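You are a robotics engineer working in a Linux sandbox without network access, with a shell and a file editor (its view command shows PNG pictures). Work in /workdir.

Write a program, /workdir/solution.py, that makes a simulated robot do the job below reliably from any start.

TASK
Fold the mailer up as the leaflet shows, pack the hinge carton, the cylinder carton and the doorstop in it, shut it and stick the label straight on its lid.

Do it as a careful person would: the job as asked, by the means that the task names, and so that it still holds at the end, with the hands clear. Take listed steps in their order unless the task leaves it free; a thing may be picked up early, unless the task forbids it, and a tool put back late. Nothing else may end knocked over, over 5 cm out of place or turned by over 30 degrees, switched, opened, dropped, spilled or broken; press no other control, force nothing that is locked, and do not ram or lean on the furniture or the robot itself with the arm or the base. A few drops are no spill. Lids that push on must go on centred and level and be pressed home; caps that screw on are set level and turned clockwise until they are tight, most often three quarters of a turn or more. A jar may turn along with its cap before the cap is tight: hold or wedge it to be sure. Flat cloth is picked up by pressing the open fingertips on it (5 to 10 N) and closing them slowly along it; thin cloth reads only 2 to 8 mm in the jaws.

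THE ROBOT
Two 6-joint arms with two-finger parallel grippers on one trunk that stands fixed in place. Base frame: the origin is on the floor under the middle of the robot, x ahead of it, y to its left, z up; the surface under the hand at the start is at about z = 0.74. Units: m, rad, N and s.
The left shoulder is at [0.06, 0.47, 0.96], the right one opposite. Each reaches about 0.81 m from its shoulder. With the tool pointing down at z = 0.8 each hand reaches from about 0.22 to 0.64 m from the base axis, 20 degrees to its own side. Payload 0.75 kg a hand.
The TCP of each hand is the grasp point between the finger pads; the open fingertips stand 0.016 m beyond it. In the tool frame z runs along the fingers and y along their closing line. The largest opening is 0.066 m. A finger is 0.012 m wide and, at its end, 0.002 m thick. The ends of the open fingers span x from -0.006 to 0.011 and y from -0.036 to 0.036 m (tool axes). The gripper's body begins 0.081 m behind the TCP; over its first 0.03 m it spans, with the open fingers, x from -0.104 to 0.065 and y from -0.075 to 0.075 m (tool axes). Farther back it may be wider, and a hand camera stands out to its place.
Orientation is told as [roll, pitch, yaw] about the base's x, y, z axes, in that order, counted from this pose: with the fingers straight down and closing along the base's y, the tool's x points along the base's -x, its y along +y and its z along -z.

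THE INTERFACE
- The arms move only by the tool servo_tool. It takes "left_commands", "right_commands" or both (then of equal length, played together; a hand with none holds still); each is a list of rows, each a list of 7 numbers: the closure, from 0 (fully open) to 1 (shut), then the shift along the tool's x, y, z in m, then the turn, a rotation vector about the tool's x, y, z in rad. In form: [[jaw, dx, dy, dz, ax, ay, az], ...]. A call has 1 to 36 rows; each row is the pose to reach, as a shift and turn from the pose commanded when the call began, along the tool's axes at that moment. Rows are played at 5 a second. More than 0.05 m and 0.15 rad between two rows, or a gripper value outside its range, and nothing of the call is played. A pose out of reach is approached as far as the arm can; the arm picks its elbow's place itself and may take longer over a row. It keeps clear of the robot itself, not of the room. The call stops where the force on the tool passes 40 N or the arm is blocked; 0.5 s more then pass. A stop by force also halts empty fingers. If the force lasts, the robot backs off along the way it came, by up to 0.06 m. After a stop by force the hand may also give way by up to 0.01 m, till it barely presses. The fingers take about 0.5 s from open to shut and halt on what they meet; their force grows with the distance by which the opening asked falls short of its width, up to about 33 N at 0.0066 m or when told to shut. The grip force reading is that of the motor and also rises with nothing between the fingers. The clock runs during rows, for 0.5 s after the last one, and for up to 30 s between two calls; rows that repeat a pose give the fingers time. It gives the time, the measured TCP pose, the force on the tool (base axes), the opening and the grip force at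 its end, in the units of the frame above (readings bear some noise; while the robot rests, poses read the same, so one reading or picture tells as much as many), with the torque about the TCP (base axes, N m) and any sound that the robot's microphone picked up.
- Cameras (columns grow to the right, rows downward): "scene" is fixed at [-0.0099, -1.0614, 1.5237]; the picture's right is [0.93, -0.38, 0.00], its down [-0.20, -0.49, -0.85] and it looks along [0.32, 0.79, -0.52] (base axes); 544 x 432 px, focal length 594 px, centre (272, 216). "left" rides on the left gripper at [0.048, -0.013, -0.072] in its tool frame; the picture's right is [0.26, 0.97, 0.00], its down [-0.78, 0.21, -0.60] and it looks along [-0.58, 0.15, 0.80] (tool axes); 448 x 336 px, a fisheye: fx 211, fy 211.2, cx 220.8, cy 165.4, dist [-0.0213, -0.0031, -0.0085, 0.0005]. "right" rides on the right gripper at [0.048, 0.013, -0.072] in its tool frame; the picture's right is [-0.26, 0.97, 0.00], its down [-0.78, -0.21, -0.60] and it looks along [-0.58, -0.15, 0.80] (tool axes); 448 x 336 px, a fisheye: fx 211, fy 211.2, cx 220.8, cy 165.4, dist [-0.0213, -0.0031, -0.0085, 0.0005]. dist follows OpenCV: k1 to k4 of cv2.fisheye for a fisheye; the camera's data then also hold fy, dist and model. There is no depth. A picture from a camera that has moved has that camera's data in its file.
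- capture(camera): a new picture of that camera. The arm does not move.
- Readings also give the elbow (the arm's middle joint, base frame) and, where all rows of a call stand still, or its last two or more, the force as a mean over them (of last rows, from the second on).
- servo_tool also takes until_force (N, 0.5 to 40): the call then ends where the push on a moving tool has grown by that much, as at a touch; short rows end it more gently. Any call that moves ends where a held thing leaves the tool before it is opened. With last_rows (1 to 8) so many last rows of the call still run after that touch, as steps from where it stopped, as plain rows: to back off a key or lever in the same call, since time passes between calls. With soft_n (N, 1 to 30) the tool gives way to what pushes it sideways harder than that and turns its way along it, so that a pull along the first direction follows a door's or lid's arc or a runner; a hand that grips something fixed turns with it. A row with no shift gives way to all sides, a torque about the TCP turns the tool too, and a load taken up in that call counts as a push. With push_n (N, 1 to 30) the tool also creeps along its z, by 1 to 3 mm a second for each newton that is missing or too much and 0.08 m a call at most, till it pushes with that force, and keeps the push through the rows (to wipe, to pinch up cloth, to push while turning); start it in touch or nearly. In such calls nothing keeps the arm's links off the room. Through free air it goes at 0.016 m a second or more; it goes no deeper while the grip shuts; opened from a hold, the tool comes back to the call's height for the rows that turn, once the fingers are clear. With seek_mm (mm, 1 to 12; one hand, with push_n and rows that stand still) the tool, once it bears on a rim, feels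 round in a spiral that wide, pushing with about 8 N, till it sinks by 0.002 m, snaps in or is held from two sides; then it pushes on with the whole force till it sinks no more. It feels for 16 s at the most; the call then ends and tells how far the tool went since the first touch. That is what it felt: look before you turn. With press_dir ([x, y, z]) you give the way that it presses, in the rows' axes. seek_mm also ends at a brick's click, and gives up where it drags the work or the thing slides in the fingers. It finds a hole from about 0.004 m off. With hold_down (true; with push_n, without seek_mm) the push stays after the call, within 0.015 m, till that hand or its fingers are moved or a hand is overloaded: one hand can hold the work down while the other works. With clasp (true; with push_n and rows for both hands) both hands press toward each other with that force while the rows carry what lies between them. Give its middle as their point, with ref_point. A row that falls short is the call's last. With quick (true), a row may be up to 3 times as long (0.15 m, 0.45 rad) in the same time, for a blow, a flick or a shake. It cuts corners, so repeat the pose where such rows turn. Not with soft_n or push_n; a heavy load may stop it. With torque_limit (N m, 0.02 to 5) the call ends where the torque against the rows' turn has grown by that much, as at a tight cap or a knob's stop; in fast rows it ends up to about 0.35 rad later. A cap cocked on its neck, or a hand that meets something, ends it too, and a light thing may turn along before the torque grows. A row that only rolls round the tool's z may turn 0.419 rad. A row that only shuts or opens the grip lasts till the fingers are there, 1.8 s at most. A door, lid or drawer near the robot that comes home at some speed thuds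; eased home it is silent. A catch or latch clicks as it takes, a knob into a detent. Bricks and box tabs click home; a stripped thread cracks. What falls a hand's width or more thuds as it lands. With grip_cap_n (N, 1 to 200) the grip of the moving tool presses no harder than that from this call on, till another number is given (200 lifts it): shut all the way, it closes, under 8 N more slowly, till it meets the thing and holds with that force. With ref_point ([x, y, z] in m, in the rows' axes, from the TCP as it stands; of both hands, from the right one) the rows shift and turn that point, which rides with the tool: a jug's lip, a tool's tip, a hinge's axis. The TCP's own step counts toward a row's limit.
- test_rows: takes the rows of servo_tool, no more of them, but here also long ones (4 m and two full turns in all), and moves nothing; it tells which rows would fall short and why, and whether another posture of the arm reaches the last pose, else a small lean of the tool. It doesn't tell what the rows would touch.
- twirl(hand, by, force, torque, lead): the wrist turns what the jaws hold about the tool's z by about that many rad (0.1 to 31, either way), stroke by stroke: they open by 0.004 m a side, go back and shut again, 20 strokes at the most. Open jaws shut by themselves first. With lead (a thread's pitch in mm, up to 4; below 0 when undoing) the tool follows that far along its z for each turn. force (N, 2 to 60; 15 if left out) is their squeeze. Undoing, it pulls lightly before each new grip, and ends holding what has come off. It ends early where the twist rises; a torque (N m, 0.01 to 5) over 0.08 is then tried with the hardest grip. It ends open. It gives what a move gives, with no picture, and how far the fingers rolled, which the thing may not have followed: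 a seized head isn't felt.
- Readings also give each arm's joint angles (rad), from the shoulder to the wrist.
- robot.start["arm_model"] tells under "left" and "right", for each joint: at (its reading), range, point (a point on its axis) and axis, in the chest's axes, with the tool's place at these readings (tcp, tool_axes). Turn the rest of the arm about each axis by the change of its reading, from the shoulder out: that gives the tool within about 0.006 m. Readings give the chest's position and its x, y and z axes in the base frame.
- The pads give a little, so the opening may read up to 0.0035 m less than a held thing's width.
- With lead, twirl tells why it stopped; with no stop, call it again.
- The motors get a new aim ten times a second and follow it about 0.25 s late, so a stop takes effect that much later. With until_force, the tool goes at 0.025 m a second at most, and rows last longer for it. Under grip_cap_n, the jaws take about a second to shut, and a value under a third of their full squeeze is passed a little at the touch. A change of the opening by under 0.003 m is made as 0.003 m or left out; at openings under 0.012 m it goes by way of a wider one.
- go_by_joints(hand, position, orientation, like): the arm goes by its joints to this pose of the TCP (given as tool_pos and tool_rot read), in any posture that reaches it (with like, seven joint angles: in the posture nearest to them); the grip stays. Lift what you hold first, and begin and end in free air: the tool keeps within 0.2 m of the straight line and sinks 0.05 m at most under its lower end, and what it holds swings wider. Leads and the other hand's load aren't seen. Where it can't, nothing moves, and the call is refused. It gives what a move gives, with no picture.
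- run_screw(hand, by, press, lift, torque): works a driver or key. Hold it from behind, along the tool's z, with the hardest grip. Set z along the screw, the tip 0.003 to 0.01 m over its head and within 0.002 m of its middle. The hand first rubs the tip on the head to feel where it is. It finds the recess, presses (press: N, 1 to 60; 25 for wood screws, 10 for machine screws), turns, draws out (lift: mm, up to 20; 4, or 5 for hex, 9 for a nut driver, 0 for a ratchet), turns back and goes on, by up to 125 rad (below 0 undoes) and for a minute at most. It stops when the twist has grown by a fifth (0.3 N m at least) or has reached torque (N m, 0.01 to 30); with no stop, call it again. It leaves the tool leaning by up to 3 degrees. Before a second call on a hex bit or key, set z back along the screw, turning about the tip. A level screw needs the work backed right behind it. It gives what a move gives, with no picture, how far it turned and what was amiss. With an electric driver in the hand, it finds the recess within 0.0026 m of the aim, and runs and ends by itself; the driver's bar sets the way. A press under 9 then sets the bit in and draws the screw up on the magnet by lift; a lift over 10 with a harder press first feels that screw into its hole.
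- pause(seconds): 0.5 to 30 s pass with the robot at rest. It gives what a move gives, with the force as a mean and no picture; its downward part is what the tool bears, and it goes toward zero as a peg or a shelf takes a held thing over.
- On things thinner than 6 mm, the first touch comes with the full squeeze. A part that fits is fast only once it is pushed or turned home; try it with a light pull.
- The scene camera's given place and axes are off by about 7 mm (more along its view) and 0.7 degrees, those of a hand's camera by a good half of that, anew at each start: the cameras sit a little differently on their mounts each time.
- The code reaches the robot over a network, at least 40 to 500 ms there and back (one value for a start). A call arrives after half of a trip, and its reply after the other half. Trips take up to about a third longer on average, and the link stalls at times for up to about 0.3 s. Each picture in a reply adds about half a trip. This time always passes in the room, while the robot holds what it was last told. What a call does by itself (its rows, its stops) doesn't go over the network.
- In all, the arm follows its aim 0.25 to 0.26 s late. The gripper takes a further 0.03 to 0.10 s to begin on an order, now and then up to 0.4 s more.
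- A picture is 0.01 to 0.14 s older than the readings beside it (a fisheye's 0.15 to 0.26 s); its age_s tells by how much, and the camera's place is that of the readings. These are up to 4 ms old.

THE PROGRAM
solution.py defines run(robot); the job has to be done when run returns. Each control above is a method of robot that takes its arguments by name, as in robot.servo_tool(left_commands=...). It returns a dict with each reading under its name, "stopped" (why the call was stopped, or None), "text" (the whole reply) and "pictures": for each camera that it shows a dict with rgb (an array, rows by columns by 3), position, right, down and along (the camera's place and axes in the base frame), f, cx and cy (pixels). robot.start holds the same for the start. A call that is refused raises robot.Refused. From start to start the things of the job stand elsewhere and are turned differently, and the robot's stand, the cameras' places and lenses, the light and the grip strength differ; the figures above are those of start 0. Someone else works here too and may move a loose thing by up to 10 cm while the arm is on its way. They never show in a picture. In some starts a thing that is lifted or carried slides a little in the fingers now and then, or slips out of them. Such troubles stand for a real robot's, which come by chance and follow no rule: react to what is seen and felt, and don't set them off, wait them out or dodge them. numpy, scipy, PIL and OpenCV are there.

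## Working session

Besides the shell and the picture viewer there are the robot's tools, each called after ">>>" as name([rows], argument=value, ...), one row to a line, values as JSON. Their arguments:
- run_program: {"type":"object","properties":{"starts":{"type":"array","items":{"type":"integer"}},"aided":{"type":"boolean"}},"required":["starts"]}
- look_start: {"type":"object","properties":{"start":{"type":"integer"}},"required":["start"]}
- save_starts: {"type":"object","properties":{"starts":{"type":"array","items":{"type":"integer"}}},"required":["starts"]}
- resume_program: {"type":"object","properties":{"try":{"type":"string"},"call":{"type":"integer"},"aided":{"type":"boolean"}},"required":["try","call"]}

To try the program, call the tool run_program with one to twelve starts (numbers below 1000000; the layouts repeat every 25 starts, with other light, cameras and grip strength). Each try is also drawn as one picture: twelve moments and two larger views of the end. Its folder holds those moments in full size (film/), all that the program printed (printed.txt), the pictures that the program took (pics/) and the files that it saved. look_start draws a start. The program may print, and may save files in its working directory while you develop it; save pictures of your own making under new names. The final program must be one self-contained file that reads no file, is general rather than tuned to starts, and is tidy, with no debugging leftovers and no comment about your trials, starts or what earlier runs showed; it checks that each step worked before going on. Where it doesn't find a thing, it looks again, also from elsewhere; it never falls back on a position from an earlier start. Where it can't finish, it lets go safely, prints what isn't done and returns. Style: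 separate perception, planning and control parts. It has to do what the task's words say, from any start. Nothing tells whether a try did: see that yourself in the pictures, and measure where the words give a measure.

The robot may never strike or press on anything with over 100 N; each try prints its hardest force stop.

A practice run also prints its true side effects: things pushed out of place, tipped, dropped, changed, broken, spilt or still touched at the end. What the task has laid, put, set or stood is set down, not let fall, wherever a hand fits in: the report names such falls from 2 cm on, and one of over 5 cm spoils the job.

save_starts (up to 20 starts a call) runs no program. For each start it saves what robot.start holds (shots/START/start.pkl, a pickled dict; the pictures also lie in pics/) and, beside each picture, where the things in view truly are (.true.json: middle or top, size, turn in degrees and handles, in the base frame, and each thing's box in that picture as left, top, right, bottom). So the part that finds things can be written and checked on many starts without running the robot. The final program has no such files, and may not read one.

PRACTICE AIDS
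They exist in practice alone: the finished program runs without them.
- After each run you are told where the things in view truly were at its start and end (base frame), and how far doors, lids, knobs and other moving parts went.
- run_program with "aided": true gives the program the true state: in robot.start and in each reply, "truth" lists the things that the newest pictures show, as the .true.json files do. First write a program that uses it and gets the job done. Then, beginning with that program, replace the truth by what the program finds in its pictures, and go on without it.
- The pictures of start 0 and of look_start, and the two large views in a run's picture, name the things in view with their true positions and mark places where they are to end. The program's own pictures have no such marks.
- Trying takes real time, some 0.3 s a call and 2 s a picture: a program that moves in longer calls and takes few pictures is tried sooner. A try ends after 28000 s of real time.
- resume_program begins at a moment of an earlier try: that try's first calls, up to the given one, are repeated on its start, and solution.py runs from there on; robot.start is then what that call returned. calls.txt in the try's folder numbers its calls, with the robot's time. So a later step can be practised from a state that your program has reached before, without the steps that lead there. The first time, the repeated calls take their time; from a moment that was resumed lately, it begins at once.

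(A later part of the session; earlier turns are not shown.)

```bash
cd /workdir && cat src/d_planning.py
```

```text
# ======================================================================================
# Planning
# ======================================================================================

class Obstacles:
    """A cloud of points that a hand has to keep clear of, besides the table and the robot's stand."""

    STAND_X, STAND_Z = 0.175, 0.86
    PLANES = [np.unique(ConvexHull(part).equations.round(5), axis=0) for part in gripper_parts(0)]
    LOAD = block((-48, 48), (-30, 30), (-20, 8))

    def __init__(self, clouds, loaded=False):
        self.points = np.vstack([np.empty((0, 3)), *clouds])
        self.loaded = loaded

    def clearance(self, hold, table=True):
        """How far a gripper at this hold is from the nearest obstacle (below 0: in it)."""
        parts = gripper_parts(hold.opening) + [self.LOAD] * self.loaded
        corners = hold(np.vstack(parts))
        least = np.maximum(corners[:, 0] - self.STAND_X, corners[:, 2] - self.STAND_Z).min() + 0.02
        least = min(least, 0.06, corners[:, 2].min() - TABLE_Z if table else 1.0)
        points = hold.inverse()(self.points)
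        points = points[(np.abs(points - (-0.025, 0, -0.115)) < (0.145, 0.135, 0.185)).all(1)]
        for k, part in enumerate(parts):
            gaps = np.maximum(part.min(0) - points, points - part.max(0)).max(1)
            if k in (0, 2):
                near = points[gaps < least] - EY * (1 - k) * hold.opening / 2
                gaps = np.maximum(gaps[gaps < least], (near @ self.PLANES[k][:, :3].T + self.PLANES[k][:, 3]).max(1))
            least = gaps.min(initial=least)
        return least


def arm_cloud(estimator, hand, q, opening):
    """Points on a gripper and its forearm."""
    hold = estimator.tip(hand, q)
    parts = gripper_parts(opening)
    fingers = [np.linspace(part[:4], part[-4:], 5).reshape(-1, 3) for part in parts[0:3:2]]
    joints = estimator.kinematics[hand].chain(q)[1]
    forearm = np.linspace(joints[2], joints[4], 16)[:, None] + np.vstack([np.eye(3), -np.eye(3)]) * 0.03
    return np.vstack([hold(np.vstack(fingers + [box_cloud(part) for part in parts[4:]])), forearm.reshape(-1, 3)])


def find_route(estimator, hand, start, goal, opening, obstacles, margin):
    """Joint readings, from `start` to `goal`, between which the hand can move straight with room to spare."""
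    def hold(q):
        return Hold(estimator.tip(hand, q), opening)

    nodes, ends = [start, goal], [hold(start), hold(goal)]
    tight = [min(obstacles.clearance(end), margin) - 1.5 * MM for end in ends]
    for q, end in zip((start, goal), ends):
        out, other = EY * SIDE[hand], ends[end is ends[0]]
        shifts = [EZ * 0.04, EZ * 0.09, EZ * 0.15, -end.R[:, 2] * 0.05, -end.R[:, 2] * 0.1,
                  out * 0.1, out * 0.2, out * 0.1 + EZ * 0.08, out * 0.2 + EZ * 0.08,
                  -EX * 0.04 + EZ * 0.08, -EX * 0.06 + out * 0.12 + EZ * 0.08, other.p - end.p + EZ * 0.08,
                  np.array([0.33, SIDE[hand] * 0.3, 0.92]) - end.p]
        found = (estimator.joints_for(hand, end.shifted(shift), q) for shift in shifts)
        nodes += [q for q in found if q is not None and q[2] > 0.25 and obstacles.clearance(hold(q)) > margin * 0.8]

    def length(a, b):
        return np.linalg.norm((a - b) * (0.5, 0.5, 0.35, 0.15, 0.25, 0.12))

    def free(a, b):
        shares = np.linspace(0, 1, int(length(a, b) / 0.015) + 3)[1:-1]
        for share in shares[np.argsort(np.arange(len(shares)) % 4, kind="stable")]:
            q = a + (b - a) * share
            wanted = min(margin * 0.8, *(room + 0.12 * length(q, end) for room, end in zip(tight, (start, goal))))
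            if obstacles.clearance(hold(q)) < wanted:
                return False
        return True

    queue, reached = [(0.0, 0.0, [0])], set()
    while queue:
        _, cost, path = heapq.heappop(queue)
        last = nodes[path[-1]]
        if path[-1] in reached or (len(path) > 1 and not free(nodes[path[-2]], last)):
            continue
        if path[-1] == 1:
            return [nodes[k] for k in path]
        reached.add(path[-1])
        for k, node in enumerate(nodes):
            if k not in reached:
                further = cost + length(last, node) + 0.01
                heapq.heappush(queue, (further + length(node, goal), further, path + [k]))
    return None


def comfortable(estimator, hand, q, slack=0.0):
    """Whether joint readings keep the arm off its limits and its forearm off the robot's stand."""
    if q is None or q[2] < 0.27 + slack or abs(q[4]) < 0.25 or np.abs(q[[3, 5]]).max() > 3.0 - slack:
        return False
    joints = estimator.kinematics[hand].chain(q)[1]
    forearm = np.linspace(joints[2], joints[4], 12)
    return np.maximum(forearm[:, 0] - Obstacles.STAND_X, forearm[:, 2] - Obstacles.STAND_Z).min() > 0.04


def reaches(estimator, hand, holds, slack=0.0):
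    """Whether an arm can go through these holds, one after the other."""
    q = None
    for hold in holds:
        q = estimator.joints_for(hand, hold, q)
        if not comfortable(estimator, hand, q, slack):
            return False
    return True


def leaflet_cloud(place):
    board = on_table(*place) @ Pose(R=turn(EY * 26 * DEG))
    return board(box_cloud(block((0, 0), (-215, 215), (0, 310))))


def feeder_cloud(label_place):
    body, tongue = block((-19, 108), (-62, 62), (0, 76)), block((-40, -19), (-31, 31), (75, 76))
    return on_table(*label_place)(np.vstack([box_cloud(body, 0.012), box_cloud(tongue, 0.012)]))


def thing_cloud(thing):
    x, y, z = thing.size / MM / (2, 2, 1)
    return thing.pose(thing.points if thing.round else box_cloud(block((-x, x), (-y, y), (0, z)), 0.008))


STAND_CLOUD = box_cloud(block((160, 160), (-500, 500), (740, 845)), 0.015)


class Stage:
    """The room that a stage of the work takes round the mailer. `strokes` lists (hand, holds)."""

    CELL, CORNER, SIZE = 6 * MM, np.array([-0.33, -0.48, 0.0]), (126, 160, 36)

    def __init__(self, strokes, shapes, best):
        self.best = np.array(best, float)
        self.strokes = [(hand, [hold.sided(hand) for hold in holds]) for hand, holds in strokes]
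        points = [shape.cloud() - EZ * TABLE_Z for shape in shapes]
        shares = np.linspace(0, 1, 5)[:, None, None, None]
        fingers, body = gripper_parts(0)[:4], np.vstack([box_cloud(part, 0.01) for part in gripper_parts(0)[4:]])
        fingers = [(part[:, None] * shares + part[None] * (1 - shares)).reshape(-1, 3) for part in fingers]
        for _, holds in self.strokes:
            for hold in holds[:1] + resample(holds[0], holds[1:] or holds, 0.08, 0.5):
                spread = [finger + EY * side * hold.opening / 2 for finger, side in zip(fingers, (1, 1, -1, -1))]
                points.append(hold(np.vstack(spread + [body])))
        free = np.ones(self.SIZE, bool)
        cells = np.round((np.vstack(points) - self.CORNER) / self.CELL).astype(int)
        cells[:, 2] = cells[:, 2].clip(0)
        free[tuple(cells[((cells >= 0) & (cells < self.SIZE)).all(1)].T)] = False
        self.distance = (distance_transform_edt(free) * self.CELL).astype(np.float32)

    def clearance(self, place, points):
        """How near the work comes to some points, with the mailer at a place."""
        cells = (on_table(*place).inverse()(points) - self.CORNER) / self.CELL
        return map_coordinates(self.distance, cells.T + [[0], [0], [1e-3]], order=1, cval=0.1).min(initial=0.1)

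    def workable(self, estimator, place, slack=0.0):
        base = on_table(*place)
        return all(reaches(estimator, hand, [hold.moved(base) for hold in holds], slack) for hand, holds in self.strokes)

    def site(self, estimator, fixed, loose=()):
        """The best place for this stage and its cost, given clouds of fixed and of loose things."""
        fixed, rated = np.vstack([STAND_CLOUD, *fixed]), []
        for place in np.mgrid[0.285:0.41:0.01, -0.08:0.19:0.015, -30:31:5].reshape(3, -1).T * (1, 1, DEG):
            room = self.clearance(place, fixed)
            if room > 0.008:
                cost = np.linalg.norm((place - self.best) / (0.03, 0.07, 20 * DEG)) + max(0.026 - room, 0) / 0.005
                rated.append((cost + sum(0.3 * (self.clearance(place, cloud) < 0.02) for cloud in loose), *place))
        for cost, *place in sorted(rated)[:400]:
            if self.workable(estimator, place, 0.1):
                return np.array(place), cost
        return None, np.inf


# Strokes are laid out for the left hand, in the mailer's frame, in mm and degrees.

def at(point, axes, opening=66.0, finger=0):
    """The hold that puts one fingertip (+1 or -1 along the tool's y), or their middle, at a point."""
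    middle = np.asarray(point, float) - axes[:, 1] * finger * opening / 2
    return Hold(Pose(middle * MM, axes), opening * MM)


def lowest(hold):
    return hold(np.vstack(gripper_parts(hold.opening)))[:, 2].min()


def resting(hold, z):
    """The same hold at the height at which its lowest point is at z."""
    return hold.shifted(EZ * (z * MM - lowest(hold)))


def folded(angles):
    """The mailer in its own frame (on the table), with some creases folded by degrees."""
    return Mailer((0, 0, 0), {hinge: angles.get(hinge, 0) * DEG for hinge in HINGES})


def on_panel(name, angles, point, axes=np.eye(3)):
    """A pose that rides on a panel, given as if the blank lay flat."""
    shape = folded(angles)
    return shape.base.inverse() @ shape.frame[name] @ Pose(np.array(point) * MM, axes)


LOOKOUTS = [at((370, 340, 230), leaning(0, 0, 0)), at((450, 320, 210), leaning(0, 0, -50))]
CALIBRATION = [at(point, leaning(*lean)) for point, lean in (
    ((0, 170, 170), (0, 0, -20)), ((-20, 160, 110), (-60, 30, -90)), ((20, 150, 100), (-90, 30, -20)),
    ((90, 130, 110), (-30, 25, -140)), ((-50, 140, 80), (0, 15, 10)))]
VIEWPOINTS = [at((-45, 150, 160), leaning(-70, 15, -60)), at((-60, 190, 120), leaning(-60, 30, -40)),
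              at((0, 200, 150), leaning(-90, 20, -100))]
PADS = [at((x, y, 2.8), leaning(0, 0, looking)) for x, y in ((0, 125), (35, 135), (30, 200), (95, 128), (190, 112))
        for looking in (-20, 20, -60)]
INNER_WALL_HOLD = resting(at((0, 212, 0), leaning(-90, 8, 90)), 2.8)


class Flap:
    """A flap whose crease runs along x, worked by a hand whose jaws close across that crease."""

    def __init__(self, crease, length, looking):
        self.crease, self.length, self.looking = np.array([*crease, 0.0]), length, looking
        self.finger = int(np.sign(self.axes(0)[1, 1]))

    def axes(self, tilt, forward=0):
        return turn(-EX * tilt * DEG) @ leaning(0, forward, self.looking)

    def point(self, radius, angle, behind=1.4):
        """A point at or `behind` the middle of the card when the flap is folded up by `angle`."""
        c, s = np.cos(angle * DEG), np.sin(angle * DEG)
        return self.crease + EY * (radius * c + behind * s) + EZ * (1.4 + radius * s - behind * c)


class WallFold:
    """The front or back wall is folded by one of its ears: the ear is prised off the table,
    a finger scoops it up, and the jaws lead it round, well past upright, as the card springs back."""

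    ANGLES = (0, 22, 44, 66, 88, 110, 132, 146)
    EAR_BEND = (45, 45, 30, 15, 0, -15, -30, -38)
    SWIVEL = {"back": (0, 15, 30, 45, 45, 45, 45, 45), "front": (-8, 10, 29, 43, 47, 52, 52, 52)}

    def __init__(self, wall):
        self.wall, self.sign = wall, 1 if wall == "back" else -1
        self.ear = Flap((self.sign * 95, 100), 55.4, 180 if wall == "back" else 0)
        self.approach, self.touch, self.rock, self.clear = self._prise(15 if wall == "back" else 0)

        def finger(radius, angle, tilt):
            return at(self.ear.point(radius, angle), self.ear.axes(tilt, self.SWIVEL[wall][0]), 30, self.ear.finger)

        self.scoop = [resting(finger(55.4 + gap, 0, 42), z) for gap, z in ((15, 45), (13, 7), (10, -0.5), (-6, -0.5))]
        self.lift = [finger(*row, 45) for row in ((49, 15), (48, 28), (42, 38), (28, 44))] + [self.fork(0, 5)]
        self.fold = [self.fork(angle, 5) for angle in (*range(11, 133, 11), 139, 146)]
        self.ease = [self.fork(angle, 10) for angle in (132, 110, 88, 77)]
        out = self.fork(77, 14)
        self.leave = [out, out.backed(0.045), out.backed(0.045).shifted(EZ * 0.06)]

    def _prise(self, forward):
        """One finger on the table at the ear's edge, one on the card behind its crease; then rock."""
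        flap = Flap(self.ear.crease[:2], 55.4, 0)
        corner = EZ * 5 * np.sin(forward * DEG)
        anchor = flap.crease + EY * (flap.length + 1 - 66) + EZ * 2.8

        def edge(gap, z):
            return at(flap.point(flap.length + gap, 0) + EZ * z + corner, flap.axes(7, forward), 66, flap.finger)

        def rocked(angle):
            span = flap.point(flap.length + 1, angle) - anchor
            axes = flap.axes(-np.arctan2(span[2], span[1]) / DEG, forward)
            return at(anchor + corner, axes, np.linalg.norm(span), -flap.finger).opened(0.056)

        rock = [rocked(angle) for angle in np.linspace(0, 35, 8)]
        last = rock[-1].opened(MAX_OPENING)
        return [edge(12, 70), edge(8, 8)], [edge(5, -1), edge(-1, -1)], rock, [last.backed(0.03), last.shifted(EZ * 0.08)]

    def fork(self, angle, opening):
        """The hold on the ear with its wall at `angle`."""
        bend, swivel = (np.interp(angle, self.ANGLES, table) for table in (self.EAR_BEND, self.SWIVEL[self.wall]))
        axes = turn(-EZ * self.sign * swivel * DEG) @ leaning(-90, 90, self.ear.looking)
        ear = f"left {self.wall} ear"
        return Hold(on_panel(ear, {self.wall: angle, ear: bend}, (self.sign * 97, 126, 1.4), axes), opening * MM)

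    def strokes(self, hand):
        return [(hand, self.scoop + self.lift + self.fold + self.ease + self.leave),
                (hand, self.approach + self.touch + self.rock + self.clear),
                (OTHER[hand], [INNER_WALL_HOLD.shifted(EZ * 0.07), INNER_WALL_HOLD])]


def sweep(flap, angles, point, axes, last):
    """Shut fingers push a flap round from behind to the angle `last`: the way there and the way back."""
    def key(angle, behind):
        return Hold(Pose(on_panel(flap, {**angles, flap: angle}, (*point, -behind)).p, axes), 0.0)

    first = key(0, 35)
    push = [key(angle, np.interp(angle, (10, 90), (14, 3))) for angle in np.linspace(10, last, 7)]
    return [first.backed(0.05), first] + push, [push[-3], push[-4], push[-4].backed(0.07)]


def ear_sweep(wall, wall_angle, last):
    point, axes = ((90, 141), leaning(-90, 42, 180)) if wall == "back" else ((-90, 141), leaning(-92, 45, 0))
    return sweep(f"left {wall} ear", {wall: wall_angle}, point, axes, last)


def wing_sweep(last):
    return sweep("left wing", {"back": 89}, (196, 134), leaning(-72, 55, 180), last)


def front_hold(x=-61.5, z=36, opening=0):
    """The hold on the front wall from above."""
    return at((x, 58, z), leaning(0, 0, 90), opening)


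FRONT_TAKE = [front_hold(-80, 90, 66), front_hold(-80, 36, 66), front_hold(-66, 36, 8)]
FRONT_LIFT = front_hold(z=84)


def front_leave(x):
    """Let go of the front wall, which is going to stand with its top edge near x."""
    return [front_hold(x / 2 - 31, 40, 30), front_hold(x, 45, 56), front_hold(x, 130, 56)]


def ear_clamp(wall_angle, ear_angle):
    """Level fingers bear on the back ear's corner and draw its wall up, till they lie across both ears."""
    x, y, z = on_panel("left back ear", {"back": wall_angle, "left back ear": ear_angle}, (107.4, 155.4, 1.4)).p / MM
    axes = leaning(-90, 75, -90)
    bearing = np.array([x - 8, y, z + 9 * np.tan(max(wall_angle - 60, 0) * DEG)])
    return at(bearing - axes @ (13, 0, -38), axes, 4)


class SideFold:
    """A side is scooped up while the other hand tilts the mailer, stood up and rolled over the ears.
    Then the jaws close on the double wall and rock it, till its tabs drop into their slots."""

    def __init__(self):
        side = Flap((0, 103.2), 129.4, 0)

        def outer_finger(radius, angle, tilt, forward):
            return at(side.point(radius, angle, 2) - EX * 10, side.axes(tilt, forward), 50, side.finger)

        def inner_finger(y, z, tilt, forward, opening):
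            return at((-7, y, z), side.axes(tilt, forward), opening, -side.finger)

        def under(radius, angle, tilt=40, forward=0):
            return inner_finger(*side.point(radius, angle, 4)[1:], tilt, forward, 8)

        def rolled(angle, radius, tilt, opening):
            c, s = np.cos(angle * DEG), np.sin(angle * DEG)
            return inner_finger(103.2 - 3.5 * (1 - c) - radius * s + 3 * c, 64.6 + 3.5 * s + radius * c + 3 * s,
                                tilt, 22, opening)

        self.first_scoop = [outer_finger(*row, 38, 0) for row in ((150, 25), (146, 5.5), (114, 7), (113, 18), (113, 32))]
        self.crease = [outer_finger(113, *row) for row in ((46, 35, 3), (60, 28, 10), (74, 22, 18), (88, 20, 22))]
        self.back_off = [outer_finger(*row) for row in ((113, 65, 24, 15), (113, 45, 30, 8), (160, 40, 30, 8))]
        self.low_scoop = [under(*row) for row in ((146, 30), (144, 9), (123, 9), (122, 20), (122, 30))]
        self.high_scoop = [under(*row) for row in ((152, 35), (148, 12), (120, 15), (120, 30))]
        self.stand = [under(120, 45, 40, 2), under(118, 60, 30, 10), under(117, 75, 22, 18), rolled(0, 54, 20, 8)]
        self.roll = [rolled(*row) for row in ((25, 52, 18, 8), (50, 49, 15, 25), (75, 47, 10, 55), (100, 47, 5, 60),
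                                              (120, 49, 0, 56), (138, 52, 0, 45), (152, 54, 0, 36))]
        low, *self.rock = (at((-7, 99.8, 17), side.axes(tilt, 22), 0) for tilt in (0, -6, -12, 6, -12))
        self.squeeze = [low.shifted(-EY * 0.005).opened(0.018), low]
        self.hold = low.shifted(EZ * 0.015)
        self.leave = [self.hold.opened(0.036), self.hold.opened(0.036).backed(0.075)]
        self.tilt = [self.hold.moved(about(EY * 0.1046, -EX * angle * DEG)) for angle in (4, 8, 12)]

    def strokes(self, hand):
        rolling = self.stand + self.roll + self.squeeze + self.rock + self.leave
        clamp = [ear_clamp(angle, 82) for angle in (50, 70, 92)]
        return [(hand, self.low_scoop + rolling), (OTHER[hand], self.high_scoop + rolling),
                (OTHER[hand], [clamp[0].shifted(EZ * 0.05 + EY * 0.03)] + clamp),
                (hand, self.first_scoop + self.crease + self.back_off), (hand, FRONT_TAKE), (OTHER[hand], FRONT_TAKE)]


def on_tuck(lid, tuck, radius, y, behind=-1.4):
    """A point of the tuck flap, `radius` from its crease."""
    return on_panel("tuck", {"back": 89, "lid": lid, "tuck": tuck}, (244.3 + radius, y, -behind)).p / MM


def on_lid(lid, radius, y):
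    """A point of the lid's outer face, `radius` from its crease."""
    return on_panel("lid", {"back": 89, "lid": lid}, (124.7 + radius, y, 0)).p / MM


def top_pinch(lid):
    """The way to a pinch from above on the upright tuck flap, deep enough to take in the lid's edge."""
    above, down = (at(on_tuck(lid, 0, radius, 62), leaning(0, lid - 1, -90), 50) for radius in (20, -8))
    return [above.shifted(EY * 0.065), above, down]


def tuck_pinch(lid, tuck, opening, y=78):
    """The hold on the tuck flap from its side."""
    return at(on_tuck(lid, tuck, 26, y), turn(-EY * (lid + tuck - 1) * DEG) @ tool_axes(-EY, -EZ), opening)


TUCK_TAKE = [tuck_pinch(0, 0, 30, y) for y in (125, 95, 78)]
TUCK_FOLD = [tuck_pinch(*angles, 0) for angles in ((15, 20), (30, 55), (42, 95), (52, 65), (61, 45), (45, 42), (32, 44))]
TUCK_LEAVE = [tuck_pinch(32, 44, 14), tuck_pinch(32, 44, 14, 125)]
TUCK_VIEW = at((-60, 130, 190), leaning(-60, 25, -90), 60)
BACKSTOP = [at((67 + gap, 28, 33), tool_axes(np.array([-0.38, -0.6, -0.7]), EX), 54) for gap in (14, -2)]


def lid_cradle(lid, tuck):
    """One finger folds the tuck flap and leads it in behind the front wall; the other shuts the lid."""
    def axes(tilt):
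        return turn(-EY * tilt * DEG) @ leaning(-90, 14, -90)

    def both(lid, tuck, radius, tilt, opening):
        return at(on_tuck(lid, tuck, radius, -16, 1), axes(tilt), opening, -1)

    first = both(lid, tuck, 36, 20, 50)
    fold = [both(*row) for row in ((43, 50, 38, 24, 50), (51, 60, 38, 28, 50), (53, 74, 38, 32, 50),
                                   (54, 90, 38, 36, 50), (55, 106, 38, 40, 46), (56, 122, 38, 42, 38),
                                   (63, 121, 37, 42, 36), (69, 114, 33, 42, 36))]
    shut = [at(on_lid(angle, 90, -16), axes(tilt), 40, 1) for angle, tilt in ((76, 25), (84, 5), (91, -5))]
    return [first.shifted(EZ * 0.02), first] + fold, shut


def in_box(y, z, opening=0.0, pitch=5):
    """A hold inside the open box, with the camera turned away from the lid."""
    return at((2, y, z), leaning(0, pitch, 180), opening)


class LabelGrip:
    """A pinch of the right hand on the label's near end, laid out in the label's frame: the origin on the
    table under its middle, x along its length. `tilt` tells how flat the fingers lie along the label."""

    HALF, TAB, DEPTH = 40.0, 26.7, 13.0

    def __init__(self, tilt, swivel, looking):
        self.bend = (90 - tilt) * DEG
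        self.axes = turn(-EY * tilt * DEG) @ leaning(90, swivel, looking)

    def key(self, x, z, opening=0.0):
        """The hold with the lower fingertip at (x, z)."""
        return at((x, 0, z), self.axes, opening, -int(np.sign(self.axes[0, 1])))

    def pinched(self, level):
        """Where the fingertips are when the label lies at a level with its end bent up."""
        rest = self.TAB - self.DEPTH
        return self.TAB - self.HALF - rest * np.cos(self.bend), level + 0.5 + rest * np.sin(self.bend)

    def take(self, level):
        x, z = self.pinched(level)
        under, low = self.DEPTH - self.HALF, level - 4 - self.DEPTH * np.tan(self.bend)
        wide = (level + 7 - low) / np.cos(self.bend)
        return ([self.key(-48, low, wide), self.key(under, low, wide)],
                [self.key(under, level, wide), self.key(x, z, 16), self.key(x, z)],
                [self.key(x + 2, z + 15), self.key(x + 10, z + 40), self.key(x + 10, z + 80)])

    def lay(self, level):
        """The far end touches first; then the hand swings down about it."""
        free = 2 * self.HALF - self.DEPTH
        x, z = self.pinched(level)
        arc = [(self.HALF - free * np.cos(a), level + free * np.sin(a)) for a in (self.bend + 4 * DEG) * np.array([1, 0.75, 0.5])]
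        over = self.key(arc[0][0], arc[0][1] + 10)
        return over, [self.key(*point) for point in arc] + [self.key(x, z + 1)]

    def leave(self, level):
        x, z = self.pinched(level)
        return [self.key(x, z, 16), self.key(x - 10, z - 2, 16), self.key(x - 20, z + 2, 16), self.key(x - 20, z + 40, 16)]


LABEL_SPOT = Pose((0, -0.02, 0))
LID_LEVEL = 64.4
LID_HOLD = resting(at((50, 0, 0), leaning(-115, 32, -25), 0), LID_LEVEL)
DABS = [resting(at((x, 0, 0), leaning(0, 12, 0), opening), LID_LEVEL)
        for x, opening in ((0, 8), (0, 42), (-20, 8), (-32, 42), (28, 42), (28, 8))]

SIDES = {"front": 89, "back": 89, **{f"{hand} {part}": angle for hand in HANDS for part, angle in (
    ("front ear", 90), ("back ear", 90), ("outer", 90), ("top", 81), ("inner", 99))}}
SHUT_LID = {"lid": 91, "tuck": 89, "left wing": 89, "right wing": 89}


def back_wall_stage(hand):
    shapes = [folded({"back": angle}) for angle in (0, 15, 30, 45)]
    return Stage(WallFold("back").strokes(hand), shapes, (0.35, 0, 0))


def tray_stage(hand, first_side):
    """From the front wall, folded by `hand`, to both sides, the first of them by `first_side`."""
    ears = [(side, sum(ear_sweep(wall, angle, 165), [])) for side in HANDS for wall, angle in (("front", 60), ("back", 48))]
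    holder = [(hand, [INNER_WALL_HOLD])]
    strokes = WallFold("front").strokes(hand) + SideFold().strokes(first_side) + ears + holder
    return Stage(strokes, [folded({"back": 48, "lid": -8})], (0.365, 0, 0))


def box_stage():
    strokes = [("right", sum(lid_cradle(27, 45), [])), ("left", BACKSTOP), ("right", TUCK_TAKE + TUCK_FOLD + TUCK_LEAVE),
               ("left", [LID_HOLD.moved(LABEL_SPOT)]), ("left", [in_box(-43, 5, 50, 8), in_box(38, 5, 60, 8)])]
    strokes += [(hand, holds) for hand in HANDS for holds in (top_pinch(0), wing_sweep(174)[0], SideFold().leave)]
    return Stage(strokes, [folded(SIDES)], (0.365, 0, 0))
```

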